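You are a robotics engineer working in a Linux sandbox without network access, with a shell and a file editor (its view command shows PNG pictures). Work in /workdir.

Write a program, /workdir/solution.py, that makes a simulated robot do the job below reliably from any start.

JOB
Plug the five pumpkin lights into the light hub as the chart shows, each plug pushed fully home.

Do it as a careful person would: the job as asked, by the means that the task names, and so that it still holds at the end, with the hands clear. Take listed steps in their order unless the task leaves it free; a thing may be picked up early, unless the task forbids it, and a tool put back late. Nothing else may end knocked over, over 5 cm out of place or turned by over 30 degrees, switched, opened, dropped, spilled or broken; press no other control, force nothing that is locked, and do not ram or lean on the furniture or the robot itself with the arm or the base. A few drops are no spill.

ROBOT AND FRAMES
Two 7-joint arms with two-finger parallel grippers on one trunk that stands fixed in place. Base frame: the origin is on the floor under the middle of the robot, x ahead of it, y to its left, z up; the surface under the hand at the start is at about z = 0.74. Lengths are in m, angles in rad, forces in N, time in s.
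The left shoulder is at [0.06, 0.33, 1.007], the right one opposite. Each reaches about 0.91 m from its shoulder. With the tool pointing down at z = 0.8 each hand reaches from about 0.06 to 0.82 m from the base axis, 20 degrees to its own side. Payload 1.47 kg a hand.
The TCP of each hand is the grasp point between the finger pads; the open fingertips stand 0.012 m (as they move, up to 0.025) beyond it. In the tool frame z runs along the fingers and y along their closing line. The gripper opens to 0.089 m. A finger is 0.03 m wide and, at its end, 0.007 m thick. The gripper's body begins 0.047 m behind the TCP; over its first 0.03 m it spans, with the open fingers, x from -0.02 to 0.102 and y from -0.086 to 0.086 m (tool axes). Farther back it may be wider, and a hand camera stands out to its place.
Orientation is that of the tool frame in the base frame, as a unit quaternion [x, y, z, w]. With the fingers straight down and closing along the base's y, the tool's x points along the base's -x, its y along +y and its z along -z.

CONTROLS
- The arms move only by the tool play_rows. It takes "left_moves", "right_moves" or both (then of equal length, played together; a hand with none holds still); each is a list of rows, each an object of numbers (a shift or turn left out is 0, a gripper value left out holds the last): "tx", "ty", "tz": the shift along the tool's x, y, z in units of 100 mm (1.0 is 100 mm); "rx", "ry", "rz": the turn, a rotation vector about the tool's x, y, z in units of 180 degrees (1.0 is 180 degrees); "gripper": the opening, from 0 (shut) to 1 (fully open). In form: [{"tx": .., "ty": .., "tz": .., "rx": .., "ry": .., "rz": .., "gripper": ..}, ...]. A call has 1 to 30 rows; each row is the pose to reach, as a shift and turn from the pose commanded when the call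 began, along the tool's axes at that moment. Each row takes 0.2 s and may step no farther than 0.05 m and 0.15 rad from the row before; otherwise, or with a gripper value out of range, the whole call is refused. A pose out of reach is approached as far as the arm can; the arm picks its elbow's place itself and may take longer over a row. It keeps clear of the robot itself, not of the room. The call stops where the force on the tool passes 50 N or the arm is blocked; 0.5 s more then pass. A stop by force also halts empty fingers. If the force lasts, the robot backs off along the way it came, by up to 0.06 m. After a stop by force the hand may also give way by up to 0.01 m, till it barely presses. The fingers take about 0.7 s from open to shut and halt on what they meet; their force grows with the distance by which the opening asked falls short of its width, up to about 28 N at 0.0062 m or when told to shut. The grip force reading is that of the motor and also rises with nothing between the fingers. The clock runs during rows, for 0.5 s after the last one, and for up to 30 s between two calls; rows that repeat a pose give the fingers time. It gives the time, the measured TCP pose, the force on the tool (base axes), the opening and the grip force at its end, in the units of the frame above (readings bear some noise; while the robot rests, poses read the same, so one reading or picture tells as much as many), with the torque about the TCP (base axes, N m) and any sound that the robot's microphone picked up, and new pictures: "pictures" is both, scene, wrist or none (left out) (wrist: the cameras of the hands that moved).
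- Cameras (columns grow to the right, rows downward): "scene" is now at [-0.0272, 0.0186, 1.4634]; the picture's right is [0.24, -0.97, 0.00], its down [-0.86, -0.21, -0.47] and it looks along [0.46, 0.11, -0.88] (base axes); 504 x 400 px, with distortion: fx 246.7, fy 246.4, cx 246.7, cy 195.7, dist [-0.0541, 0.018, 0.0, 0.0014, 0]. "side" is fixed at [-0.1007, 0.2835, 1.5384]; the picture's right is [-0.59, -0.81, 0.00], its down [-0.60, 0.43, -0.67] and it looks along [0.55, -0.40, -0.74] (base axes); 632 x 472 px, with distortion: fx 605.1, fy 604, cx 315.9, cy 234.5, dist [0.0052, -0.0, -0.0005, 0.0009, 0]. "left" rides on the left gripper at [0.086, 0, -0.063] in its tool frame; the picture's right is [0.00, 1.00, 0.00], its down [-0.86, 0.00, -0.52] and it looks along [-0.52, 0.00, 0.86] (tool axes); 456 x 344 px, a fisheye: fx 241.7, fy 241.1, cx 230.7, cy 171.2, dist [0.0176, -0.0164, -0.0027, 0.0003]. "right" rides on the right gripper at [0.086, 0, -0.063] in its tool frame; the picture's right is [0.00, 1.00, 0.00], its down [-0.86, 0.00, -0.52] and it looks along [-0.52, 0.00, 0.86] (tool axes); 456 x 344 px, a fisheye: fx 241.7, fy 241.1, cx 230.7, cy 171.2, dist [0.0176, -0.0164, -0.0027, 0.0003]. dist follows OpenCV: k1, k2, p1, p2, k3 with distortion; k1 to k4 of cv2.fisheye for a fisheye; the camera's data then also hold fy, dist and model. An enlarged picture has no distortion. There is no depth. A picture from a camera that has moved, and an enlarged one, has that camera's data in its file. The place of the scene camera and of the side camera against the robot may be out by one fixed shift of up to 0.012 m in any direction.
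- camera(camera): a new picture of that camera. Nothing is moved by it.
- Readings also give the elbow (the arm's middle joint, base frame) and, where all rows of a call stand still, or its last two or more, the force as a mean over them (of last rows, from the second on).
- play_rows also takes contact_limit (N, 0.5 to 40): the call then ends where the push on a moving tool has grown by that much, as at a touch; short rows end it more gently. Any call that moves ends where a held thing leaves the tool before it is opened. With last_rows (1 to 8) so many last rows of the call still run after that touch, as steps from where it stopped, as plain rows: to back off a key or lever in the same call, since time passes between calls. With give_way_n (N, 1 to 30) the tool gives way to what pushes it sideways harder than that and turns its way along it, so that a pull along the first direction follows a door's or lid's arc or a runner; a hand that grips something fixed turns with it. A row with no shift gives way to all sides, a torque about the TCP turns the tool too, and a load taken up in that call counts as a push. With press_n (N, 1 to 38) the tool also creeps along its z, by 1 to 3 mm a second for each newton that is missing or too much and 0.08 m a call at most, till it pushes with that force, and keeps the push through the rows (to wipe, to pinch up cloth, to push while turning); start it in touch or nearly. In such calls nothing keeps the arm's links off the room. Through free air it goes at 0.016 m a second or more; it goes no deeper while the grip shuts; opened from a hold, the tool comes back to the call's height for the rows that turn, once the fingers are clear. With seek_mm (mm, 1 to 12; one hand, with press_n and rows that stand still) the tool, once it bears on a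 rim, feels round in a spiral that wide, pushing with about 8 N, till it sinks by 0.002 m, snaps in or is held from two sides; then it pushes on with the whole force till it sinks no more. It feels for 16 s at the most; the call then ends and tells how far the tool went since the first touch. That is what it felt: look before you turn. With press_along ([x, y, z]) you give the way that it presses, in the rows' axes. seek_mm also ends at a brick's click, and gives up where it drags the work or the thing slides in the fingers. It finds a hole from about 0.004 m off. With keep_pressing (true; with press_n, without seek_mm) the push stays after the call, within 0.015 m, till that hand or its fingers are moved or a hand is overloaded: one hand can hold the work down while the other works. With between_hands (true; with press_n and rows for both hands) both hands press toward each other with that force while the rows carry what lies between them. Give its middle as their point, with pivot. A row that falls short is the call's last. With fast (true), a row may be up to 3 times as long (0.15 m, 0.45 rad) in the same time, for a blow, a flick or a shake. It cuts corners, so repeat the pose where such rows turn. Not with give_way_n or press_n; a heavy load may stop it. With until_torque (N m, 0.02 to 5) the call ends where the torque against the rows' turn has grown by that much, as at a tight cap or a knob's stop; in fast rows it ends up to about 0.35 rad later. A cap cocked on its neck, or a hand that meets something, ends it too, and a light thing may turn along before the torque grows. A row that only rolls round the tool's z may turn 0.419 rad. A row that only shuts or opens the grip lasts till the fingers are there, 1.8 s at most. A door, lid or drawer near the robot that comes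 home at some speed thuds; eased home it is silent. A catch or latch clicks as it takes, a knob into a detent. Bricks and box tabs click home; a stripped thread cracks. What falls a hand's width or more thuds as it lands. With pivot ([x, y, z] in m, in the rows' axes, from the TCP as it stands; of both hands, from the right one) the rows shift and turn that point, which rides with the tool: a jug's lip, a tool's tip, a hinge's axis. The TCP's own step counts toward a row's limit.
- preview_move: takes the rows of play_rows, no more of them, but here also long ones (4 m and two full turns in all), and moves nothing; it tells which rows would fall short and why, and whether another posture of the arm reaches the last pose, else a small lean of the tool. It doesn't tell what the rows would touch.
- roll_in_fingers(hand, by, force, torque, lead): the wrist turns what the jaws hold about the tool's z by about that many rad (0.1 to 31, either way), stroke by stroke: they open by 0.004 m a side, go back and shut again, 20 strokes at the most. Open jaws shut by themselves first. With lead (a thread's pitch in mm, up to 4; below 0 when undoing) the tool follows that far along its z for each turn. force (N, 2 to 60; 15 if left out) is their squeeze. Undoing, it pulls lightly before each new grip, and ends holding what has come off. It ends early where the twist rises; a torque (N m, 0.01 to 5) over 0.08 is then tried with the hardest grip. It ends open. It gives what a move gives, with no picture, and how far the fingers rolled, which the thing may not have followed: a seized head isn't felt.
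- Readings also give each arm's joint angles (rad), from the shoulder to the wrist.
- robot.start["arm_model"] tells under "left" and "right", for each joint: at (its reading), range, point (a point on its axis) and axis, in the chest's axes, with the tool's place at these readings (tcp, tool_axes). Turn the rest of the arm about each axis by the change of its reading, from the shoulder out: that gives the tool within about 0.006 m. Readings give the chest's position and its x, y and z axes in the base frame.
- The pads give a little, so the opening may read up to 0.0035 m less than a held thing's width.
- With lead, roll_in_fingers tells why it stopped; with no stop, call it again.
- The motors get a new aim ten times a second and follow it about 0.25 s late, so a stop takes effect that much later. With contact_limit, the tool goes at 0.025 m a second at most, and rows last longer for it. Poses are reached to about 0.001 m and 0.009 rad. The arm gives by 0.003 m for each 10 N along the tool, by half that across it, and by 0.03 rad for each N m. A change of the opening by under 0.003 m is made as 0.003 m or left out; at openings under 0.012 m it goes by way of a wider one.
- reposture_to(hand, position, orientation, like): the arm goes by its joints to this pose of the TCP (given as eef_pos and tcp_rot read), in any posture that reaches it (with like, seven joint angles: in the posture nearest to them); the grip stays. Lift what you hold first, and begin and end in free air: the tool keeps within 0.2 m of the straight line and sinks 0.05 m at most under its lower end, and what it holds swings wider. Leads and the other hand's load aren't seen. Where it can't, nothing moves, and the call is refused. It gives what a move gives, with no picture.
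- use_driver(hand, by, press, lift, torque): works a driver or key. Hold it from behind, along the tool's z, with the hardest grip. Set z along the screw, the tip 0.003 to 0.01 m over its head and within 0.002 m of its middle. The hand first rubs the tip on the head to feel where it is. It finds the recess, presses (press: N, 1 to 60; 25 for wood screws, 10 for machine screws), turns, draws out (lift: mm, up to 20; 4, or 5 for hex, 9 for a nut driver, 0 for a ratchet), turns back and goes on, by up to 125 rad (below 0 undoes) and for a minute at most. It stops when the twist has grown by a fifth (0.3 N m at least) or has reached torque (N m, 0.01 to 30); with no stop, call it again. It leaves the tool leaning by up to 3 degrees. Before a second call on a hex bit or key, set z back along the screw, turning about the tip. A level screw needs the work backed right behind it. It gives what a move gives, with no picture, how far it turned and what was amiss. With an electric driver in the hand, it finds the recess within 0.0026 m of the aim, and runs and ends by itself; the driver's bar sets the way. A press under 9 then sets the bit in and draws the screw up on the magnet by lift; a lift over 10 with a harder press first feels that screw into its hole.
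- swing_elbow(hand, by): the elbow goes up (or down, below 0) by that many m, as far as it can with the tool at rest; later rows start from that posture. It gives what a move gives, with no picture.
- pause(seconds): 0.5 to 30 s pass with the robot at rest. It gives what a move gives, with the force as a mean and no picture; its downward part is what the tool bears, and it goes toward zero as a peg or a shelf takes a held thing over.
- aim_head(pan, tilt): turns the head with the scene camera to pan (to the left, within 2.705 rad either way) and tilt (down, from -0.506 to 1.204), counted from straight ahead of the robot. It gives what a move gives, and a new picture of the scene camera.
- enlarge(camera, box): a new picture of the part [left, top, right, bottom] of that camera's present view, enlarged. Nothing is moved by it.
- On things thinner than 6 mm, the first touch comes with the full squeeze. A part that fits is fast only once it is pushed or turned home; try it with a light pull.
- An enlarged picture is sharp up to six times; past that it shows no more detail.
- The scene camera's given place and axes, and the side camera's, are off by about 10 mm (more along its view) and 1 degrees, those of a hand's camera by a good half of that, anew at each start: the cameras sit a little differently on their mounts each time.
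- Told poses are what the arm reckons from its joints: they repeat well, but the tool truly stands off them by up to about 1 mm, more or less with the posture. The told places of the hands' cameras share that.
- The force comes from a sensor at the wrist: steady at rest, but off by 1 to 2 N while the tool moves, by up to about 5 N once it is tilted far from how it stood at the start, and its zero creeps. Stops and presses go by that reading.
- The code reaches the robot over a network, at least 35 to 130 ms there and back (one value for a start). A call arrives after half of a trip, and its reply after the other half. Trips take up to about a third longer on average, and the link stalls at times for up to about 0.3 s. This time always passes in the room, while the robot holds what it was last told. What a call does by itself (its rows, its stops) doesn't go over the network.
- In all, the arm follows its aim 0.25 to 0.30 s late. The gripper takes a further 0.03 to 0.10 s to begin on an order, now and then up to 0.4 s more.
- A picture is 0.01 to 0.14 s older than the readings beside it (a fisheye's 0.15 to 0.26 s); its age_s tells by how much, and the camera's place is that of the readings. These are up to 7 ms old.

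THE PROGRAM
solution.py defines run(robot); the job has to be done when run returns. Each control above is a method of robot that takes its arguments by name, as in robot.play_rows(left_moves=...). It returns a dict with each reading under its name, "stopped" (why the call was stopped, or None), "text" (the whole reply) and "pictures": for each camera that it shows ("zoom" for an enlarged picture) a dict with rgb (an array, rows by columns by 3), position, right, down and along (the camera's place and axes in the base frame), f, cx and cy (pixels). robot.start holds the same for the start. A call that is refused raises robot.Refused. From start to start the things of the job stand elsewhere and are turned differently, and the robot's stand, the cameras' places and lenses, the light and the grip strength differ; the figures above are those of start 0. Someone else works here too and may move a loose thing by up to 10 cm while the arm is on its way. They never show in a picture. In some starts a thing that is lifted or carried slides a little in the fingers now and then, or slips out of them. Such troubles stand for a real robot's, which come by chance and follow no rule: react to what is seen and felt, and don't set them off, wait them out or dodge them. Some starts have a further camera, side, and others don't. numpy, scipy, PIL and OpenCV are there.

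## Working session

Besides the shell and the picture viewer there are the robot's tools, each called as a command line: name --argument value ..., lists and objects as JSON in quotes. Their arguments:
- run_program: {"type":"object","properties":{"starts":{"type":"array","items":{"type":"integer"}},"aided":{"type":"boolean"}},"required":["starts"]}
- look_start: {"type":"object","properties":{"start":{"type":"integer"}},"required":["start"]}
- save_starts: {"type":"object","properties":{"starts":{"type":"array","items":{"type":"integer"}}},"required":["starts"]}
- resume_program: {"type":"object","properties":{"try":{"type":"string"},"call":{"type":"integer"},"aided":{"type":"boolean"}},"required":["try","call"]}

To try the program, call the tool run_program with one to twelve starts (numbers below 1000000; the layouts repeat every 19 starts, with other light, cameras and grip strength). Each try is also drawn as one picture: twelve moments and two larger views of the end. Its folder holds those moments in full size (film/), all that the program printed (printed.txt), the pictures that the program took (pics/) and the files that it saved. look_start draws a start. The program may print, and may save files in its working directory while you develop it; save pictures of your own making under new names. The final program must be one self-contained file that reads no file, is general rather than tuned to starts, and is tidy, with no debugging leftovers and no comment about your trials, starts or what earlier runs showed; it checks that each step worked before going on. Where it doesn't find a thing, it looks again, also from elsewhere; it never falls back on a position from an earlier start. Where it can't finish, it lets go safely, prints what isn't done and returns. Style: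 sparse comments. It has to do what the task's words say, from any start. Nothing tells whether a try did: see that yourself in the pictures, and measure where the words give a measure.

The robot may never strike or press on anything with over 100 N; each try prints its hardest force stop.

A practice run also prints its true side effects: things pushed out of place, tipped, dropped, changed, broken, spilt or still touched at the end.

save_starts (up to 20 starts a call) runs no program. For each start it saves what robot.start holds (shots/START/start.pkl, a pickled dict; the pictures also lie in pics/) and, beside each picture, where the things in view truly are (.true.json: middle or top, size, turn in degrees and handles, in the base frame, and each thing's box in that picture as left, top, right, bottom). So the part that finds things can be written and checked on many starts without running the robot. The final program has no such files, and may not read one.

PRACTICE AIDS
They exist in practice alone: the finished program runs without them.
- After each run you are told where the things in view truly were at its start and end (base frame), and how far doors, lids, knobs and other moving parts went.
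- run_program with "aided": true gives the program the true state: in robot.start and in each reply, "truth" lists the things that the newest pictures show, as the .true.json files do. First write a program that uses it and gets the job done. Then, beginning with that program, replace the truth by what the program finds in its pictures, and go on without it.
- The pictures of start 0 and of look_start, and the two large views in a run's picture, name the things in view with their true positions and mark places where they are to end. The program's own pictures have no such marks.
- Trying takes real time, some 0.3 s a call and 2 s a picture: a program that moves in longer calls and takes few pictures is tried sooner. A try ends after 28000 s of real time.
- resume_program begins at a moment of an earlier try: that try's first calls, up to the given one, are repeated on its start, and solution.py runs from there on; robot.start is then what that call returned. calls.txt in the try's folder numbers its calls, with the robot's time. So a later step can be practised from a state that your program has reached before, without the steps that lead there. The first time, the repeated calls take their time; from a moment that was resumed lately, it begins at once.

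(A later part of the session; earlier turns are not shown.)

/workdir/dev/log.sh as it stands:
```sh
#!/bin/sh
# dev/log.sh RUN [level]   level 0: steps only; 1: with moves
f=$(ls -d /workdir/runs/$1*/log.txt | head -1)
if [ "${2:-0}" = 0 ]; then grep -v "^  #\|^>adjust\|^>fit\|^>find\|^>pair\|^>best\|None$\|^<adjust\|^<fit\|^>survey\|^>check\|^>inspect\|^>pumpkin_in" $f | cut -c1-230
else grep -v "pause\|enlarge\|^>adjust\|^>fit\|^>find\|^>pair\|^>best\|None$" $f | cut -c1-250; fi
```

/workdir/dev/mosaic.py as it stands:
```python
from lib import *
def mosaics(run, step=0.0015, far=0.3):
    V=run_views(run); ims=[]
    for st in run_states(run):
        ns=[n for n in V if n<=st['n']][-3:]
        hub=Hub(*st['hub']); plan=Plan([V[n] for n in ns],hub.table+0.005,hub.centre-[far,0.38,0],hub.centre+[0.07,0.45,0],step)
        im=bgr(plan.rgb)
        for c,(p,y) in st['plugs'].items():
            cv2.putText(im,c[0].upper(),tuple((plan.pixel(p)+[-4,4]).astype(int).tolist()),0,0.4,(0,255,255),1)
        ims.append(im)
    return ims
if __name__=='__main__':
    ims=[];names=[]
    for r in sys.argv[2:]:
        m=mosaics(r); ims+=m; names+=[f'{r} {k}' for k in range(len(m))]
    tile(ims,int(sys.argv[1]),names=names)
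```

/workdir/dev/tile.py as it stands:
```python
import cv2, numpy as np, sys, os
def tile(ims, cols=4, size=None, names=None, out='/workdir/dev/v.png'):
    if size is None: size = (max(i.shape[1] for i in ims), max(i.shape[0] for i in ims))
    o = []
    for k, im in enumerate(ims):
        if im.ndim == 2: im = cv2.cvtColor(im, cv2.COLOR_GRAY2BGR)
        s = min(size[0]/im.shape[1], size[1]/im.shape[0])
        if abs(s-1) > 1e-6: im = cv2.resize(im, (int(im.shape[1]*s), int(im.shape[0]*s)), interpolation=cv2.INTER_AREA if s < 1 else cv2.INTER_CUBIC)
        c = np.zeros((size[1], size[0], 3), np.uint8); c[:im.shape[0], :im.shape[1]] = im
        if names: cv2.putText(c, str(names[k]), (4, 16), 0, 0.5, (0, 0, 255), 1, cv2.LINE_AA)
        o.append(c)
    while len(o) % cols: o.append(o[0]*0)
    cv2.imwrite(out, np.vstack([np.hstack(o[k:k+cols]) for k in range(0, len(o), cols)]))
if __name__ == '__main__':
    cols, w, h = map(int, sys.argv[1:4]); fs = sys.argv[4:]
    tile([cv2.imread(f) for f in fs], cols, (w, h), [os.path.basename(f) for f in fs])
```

```bash
cd /workdir; dev/log.sh 013_start6 0 | grep -v "^    o\[" | cut -c1-200; echo ======; dev/log.sh 013_start7 1 | tail -32; python3 dev/mosaic.py 3 013_start6
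```

```text
<find_plugs 0.5s [0.85, 0.85, 0.84, 0.84, 0.81]
<pairings 0.0s [105, 145, 193]
<survey 1.4s 
    orange [527.9, -64.9, 746.6] [-4.0, 0.0, 0.0] true [0.527, -0.065, 0.747] -92.0
    white [520.9, -23.9, 746.6] [0.0, 0.0, 0.0] true [0.52, -0.023, 0.747] -90.0
    green [533.9, 17.1, 746.6] [-4.0, 0.0, 0.0] true [0.534, 0.018, 0.747] -92.0
    blue [456.9, -178.9, 746.6] [28.0, 0.0, 0.0] true [0.457, -0.18, 0.748] -61.0
    yellow [551.9, -110.9, 746.6] [4.0, 0.0, 0.0] true [0.553, -0.111, 0.747] -86.0
>touch_table
<touch_table 0.0s 0.7397001759908485
>plug_in white
>pick white
<pick 0.0s ([-3.5, -0.0, 22.1], np.float64(0.0))
<check_grip 0.0s ([-3.6, 0.8, 22.1], np.float64(-0.1))
<inspect_ports 0.1s {'white': (-0.1, [0.601, -0.016, 0.778])}
<find_plugs 0.5s [0.84, 0.82, 0.81, 0.81]
<survey 1.1s 
    orange [527.9, -64.9, 746.9] [-4.0, 0.0, 0.0] true [0.527, -0.065, 0.747] -92.0
    green [533.9, 17.1, 746.9] [-4.0, 0.0, 0.0] true [0.534, 0.018, 0.747] -92.0
    blue [456.9, -178.9, 746.9] [28.0, 0.0, 0.0] true [0.457, -0.18, 0.748] -61.0
    yellow [551.9, -110.9, 746.9] [4.0, 0.0, 0.0] true [0.553, -0.111, 0.747] -86.0
<best_spot 0.2s (0.47, [-170.0, 45.4])
<best_spot 0.3s (0.15, [-100.0, 109.4])
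<best_spot 0.2s (0.28, [-100.0, -111.1])
<best_spot 0.2s (0.21, [-70.0, -84.4])
>relay yellow 0.0
>pick yellow 0.0
<pick 0.1s ([-4.4, -0.0, 22.4], np.float64(0.0))
<find_plugs 0.6s [0.86, 0.84, 0.83, 0.81]
<survey 1.2s 
    orange [527.9, -64.9, 746.9] [-4.0, 0.0, 0.0] true [0.527, -0.065, 0.747] -92.0
    green [533.9, 17.1, 746.9] [-4.0, 0.0, 0.0] true [0.534, 0.018, 0.747] -92.0
    blue [456.9, -178.9, 746.9] [28.0, 0.0, 0.0] true [0.457, -0.18, 0.748] -61.0
    yellow [545.9, -153.9, 746.9] [-16.0, 0.0, 0.0] true [0.546, -0.154, 0.747] -105.0
>plug_in orange
>pick orange
<pick 0.1s ([-4.5, -0.0, 21.9], np.float64(0.1))
<check_grip 0.0s ([-4.1, 1.0, 22.0], np.float64(-0.9))
<inspect_ports 0.1s {'white': (0.2, [0.601, -0.016, 0.778]), 'orange': (0.2, [0.601, -0.124, 0.778])}
<find_plugs 0.5s [0.86, 0.85, 0.81]
<survey 1.2s 
    green [533.9, 17.1, 746.9] [-4.0, 0.0, 0.0] true [0.534, 0.018, 0.747] -92.0
    blue [456.9, -178.9, 746.9] [28.0, 0.0, 0.0] true [0.457, -0.18, 0.748] -61.0
    yellow [545.9, -153.9, 746.9] [-16.0, 0.0, 0.0] true [0.546, -0.154, 0.747] -105.0
>plug_in green
>pick green
<pick 0.1s ([-4.1, -0.0, 21.9], np.float64(-0.0))
<check_grip 0.0s ([-4.3, 1.0, 22.2], np.float64(-0.2))
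<inspect_ports 0.2s {'white': (-0.0, [0.601, -0.016, 0.778]), 'orange': (0.1, [0.601, -0.124, 0.778]), 'green': (-0.1, [0.601, -0.088, 0.778])}
<find_plugs 0.3s [0.84, 0.81]
<survey 0.9s 
    blue [456.9, -178.9, 746.9] [28.0, 0.0, 0.0] true [0.457, -0.18, 0.748] -61.0
    yellow [545.9, -153.9, 746.9] [-16.0, 0.0, 0.0] true [0.546, -0.154, 0.747] -105.0
>plug_in blue
>pick blue
<pick 0.1s ([-4.2, -0.0, 22.1], np.float64(0.2))
<check_grip 0.1s ([-4.9, 0.8, 21.7], np.float64(-0.3))
<inspect_ports 0.3s {'white': (-2.2, [0.601, -0.016, 0.778]), 'orange': (-1.9, [0.601, -0.124, 0.778]), 'green': (-2.1, [0.601, -0.088, 0.778]), 'blue': (2.2, [0.596, -0.052, 0.78])}
<find_plugs 0.3s [0.84]
<survey 0.9s 
    yellow [545.9, -153.9, 746.9] [-16.0, 0.0, 0.0] true [0.546, -0.154, 0.747] -105.0
>push_home blue
<inspect_ports 0.3s {'white': (-0.0, [0.601, -0.016, 0.778]), 'orange': (0.1, [0.601, -0.124, 0.778]), 'green': (0.1, [0.601, -0.088, 0.778]), 'blue': (6.3, [0.596, -0.052, 0.777])}
<find_plugs 0.3s [0.83]
<survey 1.0s 
    yellow [545.9, -153.9, 746.9] [-16.0, 0.0, 0.0] true [0.546, -0.154, 0.747] -105.0
>push_home blue
<inspect_ports 0.3s {'white': (0.2, [0.601, -0.016, 0.778]), 'orange': (0.1, [0.601, -0.124, 0.778]), 'green': (0.1, [0.601, -0.088, 0.778])}
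<find_plugs 0.3s [0.83]
<find_plugs 0.4s [0.82]
<find_plugs 0.3s [0.86]
<survey 2.9s 
    blue [457.4, -178.8, 747.2] [28.7, -0.0, 0.0] true [0.593, -0.058, 0.776] -76.0
    yellow [546.9, -153.9, 746.9] [-16.0, 0.0, 0.0] true [0.546, -0.154, 0.747] -105.0
>plug_in yellow
>pick yellow
<pick 0.1s ([-5.3, -0.0, 22.6], np.float64(-0.2))
<check_grip 0.0s ([-4.6, 1.4, 22.8], np.float64(-1.0))
<inspect_ports 0.2s {'white': (0.1, [0.601, -0.016, 0.778]), 'orange': (0.2, [0.601, -0.124, 0.778]), 'green': (0.2, [0.601, -0.088, 0.778]), 'yellow': (-0.1, [0.6, 0.02, 0.779])}
<find_plugs 0.2s []
<find_plugs 0.3s []
<find_plugs 0.2s []
<survey 2.7s 
    blue [457.4, -178.8, 747.2] [28.7, -0.0, 0.0] true [0.593, -0.057, 0.775] -78.0
>finish
======
  #6 t8.6 r n2  [299.8, -519.9, 1080.3] [0.0, -0.1, 0.0] F[0.0, -0.2, -0.2] w0.0889 g0.0 j[0.9, -1.2, -0.7, -2.9] 
  #7 t12.8 r n14  [525.3, -96.9, 1124.3] [0.6, 0.1, 0.1] F[0.0, -0.1, 0.0] w0.0889 g0.2 j[1.4, 0.4, -1.2, -2.9] 
  #8 reposture_to {'hand': 'right', 'position': [0.5253, -0.0969, 1.1243], 'or
  #9 t17.7 r n6  [625.3, -95.6, 970.4] [0.6, -8.5, -0.0] F[0.1, -0.2, 0.0] w0.0889 g0.0 j[0.3, 0.4, 0.1, -2.7] 
<adjust 0.0s n[6] [-0.0, 4.4, -5.7] [-0.16, 0.16, 0.13] hub [714.6, -118.5, 776.2] 0.38 miss 0.03
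  #12 t20.2 r n4  [644.4, -118.6, 863.3] [0.7, -11.5, 0.0] F[-0.2, -0.3, -0.3] w0.0889 g0.0 j[0.3, 0.5, 0.1, -2.7] 
<adjust 0.0s n[6, 6] [-0.0, 1.0, -5.2] [-0.77, 0.22, 0.19] hub [715.0, -118.1, 775.6] 0.32 miss 0.04
  #15 t23.1 r n5  [616.0, -188.8, 867.1] [26.0, -17.0, -0.1] F[0.3, 0.1, 0.1] w0.0889 g0.0 j[-0.5, 0.4, 0.8, -3.1] 
<adjust 0.0s n[6, 6, 6] [-1.6, -0.3, -5.4] [-0.78, 0.19, 0.22] hub [713.8, -119.8, 774.9] 0.29 miss 0.04
  #18 t26.1 r n6  [583.8, -120.4, 852.4] [0.3, -29.0, 0.3] F[-0.1, -0.4, -0.3] w0.0889 g0.0 j[-0.1, 0.3, 0.4, -1.9] 
<adjust 0.0s n[6, 6, 6, 6] [-0.0, 2.6, -6.9] [-0.77, -0.12, 0.63] hub [714.8, -119.5, 778.1] -0.29 miss 0.26
  #21 t29.0 r n6  [615.2, -48.6, 869.3] [-26.2, -17.2, -0.0] F[0.0, 0.0, -0.3] w0.0889 g0.2 j[0.1, 0.6, 0.5, -1.7] 
<adjust 0.0s n[6, 6, 6, 6, 6] [-0.3, 2.2, -6.9] [-0.79, -0.08, 0.55] hub [714.6, -119.7, 777.8] -0.18 miss 0.25
  #24 t31.8 r n5  [544.3, -119.7, 939.7] [-0.3, -25.7, 0.2] F[-0.1, -0.3, -0.1] w0.0889 g0.0 j[-0.2, -0.0, 0.6, -2.4] 
<adjust 0.0s n[6, 6, 6, 6, 6, 6] [-0.1, 2.9, -7.4] [-0.72, -0.12, 0.56] hub [714.6, -119.6, 778.4] -0.19 miss 0.25
>survey
  #27 t33.9 r n2  [544.5, -119.4, 939.8] [-0.3, -25.7, 0.2] F[0.1, -0.2, -0.2] w0.0889 g0.1 j[-0.2, 0.0, 0.6, -2.4] 
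  #28 t35.7 r n6  [525.3, -118.4, 1126.2] [0.0, -0.1, 0.0] F[0.4, -0.1, 0.1] w0.0889 g0.0 j[-0.1, 0.2, 0.6, -2.6] 
  #29 reposture_to {'hand': 'right', 'position': [0.5253, -0.1184, 1.1262], 'or
<find_plugs 0.5s [0.89, 0.87, 0.85, 0.84, 0.67]
<pairings 0.0s []
  #36 t42.9 r n2  [525.2, -118.6, 1126.2] [-0.1, 0.1, -0.1] F[0.2, -0.1, -0.3] w0.0889 g0.1 j[0.4, 0.1, 0.0, -2.7] 
  #37 t44.5 r n4  [585.2, -28.7, 1125.6] [-0.1, -0.2, -0.1] F[0.0, -0.2, -0.2] w0.0889 g0.0 j[0.5, 0.6, 0.1, -2.6] 
<find_plugs 0.5s [0.88, 0.84, 0.83, 0.83, 0.67]
<pairings 0.0s []
  #44 t50.1 r n2  [585.2, -29.0, 1125.5] [-0.1, -0.2, -0.1] F[0.3, -0.1, 0.1] w0.0889 g0.0 j[0.5, 0.6, 0.1, -2.6] 
  #45 t52.1 r n6  [583.6, -209.9, 1125.0] [-0.1, -0.1, 0.1] F[0.4, 0.2, 0.0] w0.0889 g0.0 j[0.2, 0.2, 0.0, -2.9] 
<find_plugs 0.5s [0.88, 0.84, 0.82, 0.82, 0.64]
<pairings 0.0s []
!survey Trouble('the pumpkins and their plugs were not all found')
>finish
  #52 t60.1 r n13  [299.9, -519.2, 1079.0] [-0.1, 0.2, 0.2] F[0.2, 0.0, 0.0] w0.0889 g0.0 j[0.7, -1.0, -0.7, -3.1] 
```

```bash
cd /workdir; dev/log.sh 013_start4 1 | sed -n '/plug_in green/,/survey/p'; dev/log.sh 013_start4 0 | grep inspect | tail -2; cat dev/lib.py dev/mosaic.py
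```

```text
>plug_in green
>pick green
  #147 t196.4 l n11  [589.2, 146.9, 843.8] [7.7, -0.1, -0.4] F[0.2, 0.3, 0.0] w0.0216 g0.1 j[0.4, 0.4, -0.1, -2.7] 
<fit_plug 0.0s [594.3, 148.3, 747.0] [7.4, -0.0, 0.0] from [592.5, 148.3, 746.8] [8.0, 0.0, 0.0] share 1.00
  #150 t201.6 l n17 {'contact_limit': 5} [590.1, 147.8, 769.2] [7.7, -0.1, 0.2] F[0.1, 0.4, 0.4] w0.0216 g0.0 j[0.4, 0.6, -0.1, -2.7] 
  #151 t202.8 l n2  [590.1, 147.9, 769.3] [7.7, -0.1, 0.2] F[0.1, 0.5, 0.5] w0.0152 g27.4 j[0.4, 0.6, -0.1, -2.7] 
<pick 0.1s ([-4.2, -0.0, 22.3], np.float64(0.1))
  #152 t207.1 l n18  [628.6, 12.3, 799.9] [0.3, 0.1, 0.1] F[0.0, 0.8, 0.1] w0.0152 g27.3 j[0.5, 0.8, -0.0, -2.6] 
>check_grip
<fit_plug 0.0s [632.3, 12.4, 777.6] [0.3, -0.2, 0.1] from [632.8, 12.4, 777.5] [0.3, 0.2, 0.1] share 1.00
<check_grip 0.0s ([-4.0, -0.1, 22.1], np.float64(-0.3))
  #155 t209.4 l n3  [634.5, 12.2, 799.5] [0.3, 0.1, 0.1] F[0.3, 0.3, 0.1] w0.0148 g27.9 j[0.5, 0.8, -0.0, -2.6] 
  #156 t212.2 l n18 {'contact_limit': 9} [640.2, 11.8, 799.7] [0.3, 0.1, 0.1] F[0.0, 0.3, -0.1] w0.0148 g27.6 j[0.5, 0.8, -0.0, -2.6] row 11 (left hand): TOUCH
  #157 t229.4 l n15 {'press_n': 9, 'press_along': [-1.0, -0.0, -0.0], 'seek_mm': 4} [644.8, 11.6, 801.6] [-1.3, 4.6, 2.0] F[-11.5, 8.0, -2.5] w0.0148 g27.8 j[0.5, 1.0, 0.0, -2.7]  the left tool went since the first touch: [0.0042, 0.0001, 0.0017]
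  #158 t232.9 l n26 {'contact_limit': 28} [647.8, 11.3, 801.5] [-0.9, 5.4, 2.5] F[-5.2, 1.8, 2.2] w0.0152 g28.1 j[0.5, 1.0, 0.0, -2.7] row 14 (left hand): TOUCH
  #159 t234.5 l n2  [647.8, 11.3, 801.5] [-0.9, 5.3, 2.5] F[0.2, 0.8, 0.1] w0.0208 g0.0 j[0.5, 1.0, 0.0, -2.7] 
  #160 t236.2 l n5  [648.6, 11.1, 831.0] [-0.9, 5.3, 2.5] F[0.4, 0.9, 0.0] w0.0208 g0.0 j[0.5, 1.0, 0.0, -2.7] 
>inspect_ports
  #161 t237.2 l n2  [648.9, 11.2, 864.9] [-0.9, 5.2, 2.5] F[0.1, 0.7, 0.1] w0.0208 g0.0 j[0.5, 0.9, 0.0, -2.7] 
  #162 t238.4 l n3  [614.3, 48.1, 899.7] [0.4, -6.5, -0.3] F[0.4, 0.3, 0.5] w0.0888 g0.0 j[0.5, 0.5, 0.0, -2.6] 
<fit_plug 0.0s [650.9, 84.3, 777.6] [0.3, 0.0, 0.0] from [650.6, 84.3, 777.6] [0.3, 0.0, 0.0] share 0.98
<fit_plug 0.0s [650.9, 84.3, 777.6] [0.3, 0.0, 0.0] from [644.6, 84.2, 777.6] [0.3, 0.0, 0.0] share 0.98
<fit_plug 0.0s [650.6, 119.9, 777.6] [0.3, 0.0, 0.0] from [650.5, 120.3, 777.6] [0.3, 0.0, 0.0] share 1.00
<fit_plug 0.0s [650.6, 119.9, 777.6] [0.3, 0.0, 0.0] from [644.5, 120.2, 777.6] [0.3, 0.0, 0.0] share 1.00
<fit_plug 0.0s [651.4, -24.2, 777.6] [0.3, 0.0, 0.0] from [651.1, -23.7, 777.6] [0.3, 0.0, 0.0] share 0.98
<fit_plug 0.0s [651.4, -24.2, 777.6] [0.3, 0.0, 0.0] from [645.1, -23.8, 777.6] [0.3, 0.0, 0.0] share 0.98
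<fit_plug 0.0s [650.2, 12.0, 777.6] [0.3, 0.0, 0.0] from [651.0, 12.3, 777.6] [0.3, 0.0, 0.0] share 0.98
<fit_plug 0.0s [650.2, 12.0, 777.6] [0.3, 0.0, 0.0] from [645.0, 12.2, 777.6] [0.3, 0.0, 0.0] share 0.98
<inspect_ports 0.3s {'white': (-0.3, [0.651, 0.084, 0.778]), 'yellow': (-0.1, [0.651, 0.12, 0.778]), 'orange': (-0.3, [0.651, -0.024, 0.778]), 'green': (0.8, [0.649, 0.012, 0.779])}
>survey
<inspect_ports 0.3s {'white': (-0.3, [0.651, 0.084, 0.778]), 'yellow': (-0.1, [0.651, 0.12, 0.778]), 'orange': (-0.3, [0.651, -0.024, 0.778]), 'green': (0.8, [0.649, 0.012, 0.779])}
<inspect_ports 0.3s {'white': (-0.2, [0.651, 0.084, 0.778]), 'yellow': (-0.1, [0.651, 0.12, 0.778]), 'orange': (-0.3, [0.651, -0.024, 0.778]), 'green': (1.1, [0.649, 0.012, 0.779]), 'blue': (-0.3, [0.651, 0.048, 0.778])}
import sys, pickle, json, glob, time
sys.path.insert(0, '/workdir/dev')
from tile import tile
for _f in sorted(glob.glob('/workdir/src/[a-y]_*.py')):
    exec(compile(open(_f).read(), _f, 'exec'))
def survey(i): return pickle.load(open(f'/workdir/data/s{i}.pkl', 'rb'))
def truth(i):
    T = {}
    for c in ('scene', 'left', 'right', 'side'):
        for t in json.load(open(f'/workdir/shots/{i}/pics/000_{c}.true.json'))['things']: T[t['name']] = t
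    return T
def bgr(a): return np.ascontiguousarray(np.clip(a, 0, 255).astype(np.uint8)[:, :, ::-1])
def draw_plug(view, plug, im=None, col=(0,255,0)):
    im = bgr(view.rgb) if im is None else im
    for so in plug.solids():
        cv2.polylines(im, [cv2.convexHull(np.round(view.project(so)*16).astype(np.int32))], True, col, 1, cv2.LINE_AA, 4)
    u = view.project(plug.along(PLUG_HALF+PIN)); cv2.circle(im, tuple(np.round(u).astype(int).tolist()), 2, (0,0,255), -1)
    return im
def run_views(run):
    """{call number: View} of the hand's enlarged pictures in a run."""
    run = glob.glob(f'/workdir/runs/{run}*')[0]
    calls = [int(l.split()[0][1:]) for l in open(run + '/log.txt') if l.startswith('  #') and ' enlarge ' in l]
    out = {}
    for n, f in zip(calls, sorted(glob.glob(run + '/pics/*zoom.png'))):
        try: d = pickle.load(open(f'{run}/view{n:03d}.pkl', 'rb'))
        except FileNotFoundError: continue
        d['picture']['rgb'] = cv2.imread(f)[:, :, ::-1].copy()
        out[n] = View(d['picture'], d['mount'], d['screens']); out[n].info = d
    return out
def run_states(run):
    run = glob.glob(f'/workdir/runs/{run}*')[0]
    return [pickle.load(open(f, 'rb')) for f in sorted(glob.glob(run + '/state*.pkl'))]
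from lib import *
def mosaics(run, step=0.0015, far=0.3):
    V=run_views(run); ims=[]
    for st in run_states(run):
        ns=[n for n in V if n<=st['n']][-3:]
        hub=Hub(*st['hub']); plan=Plan([V[n] for n in ns],hub.table+0.005,hub.centre-[far,0.38,0],hub.centre+[0.07,0.45,0],step)
        im=bgr(plan.rgb)
        for c,(p,y) in st['plugs'].items():
            cv2.putText(im,c[0].upper(),tuple((plan.pixel(p)+[-4,4]).astype(int).tolist()),0,0.4,(0,255,255),1)
        ims.append(im)
    return ims
if __name__=='__main__':
    ims=[];names=[]
    for r in sys.argv[2:]:
        m=mosaics(r); ims+=m; names+=[f'{r} {k}' for k in range(len(m))]
    tile(ims,int(sys.argv[1]),names=names)
```

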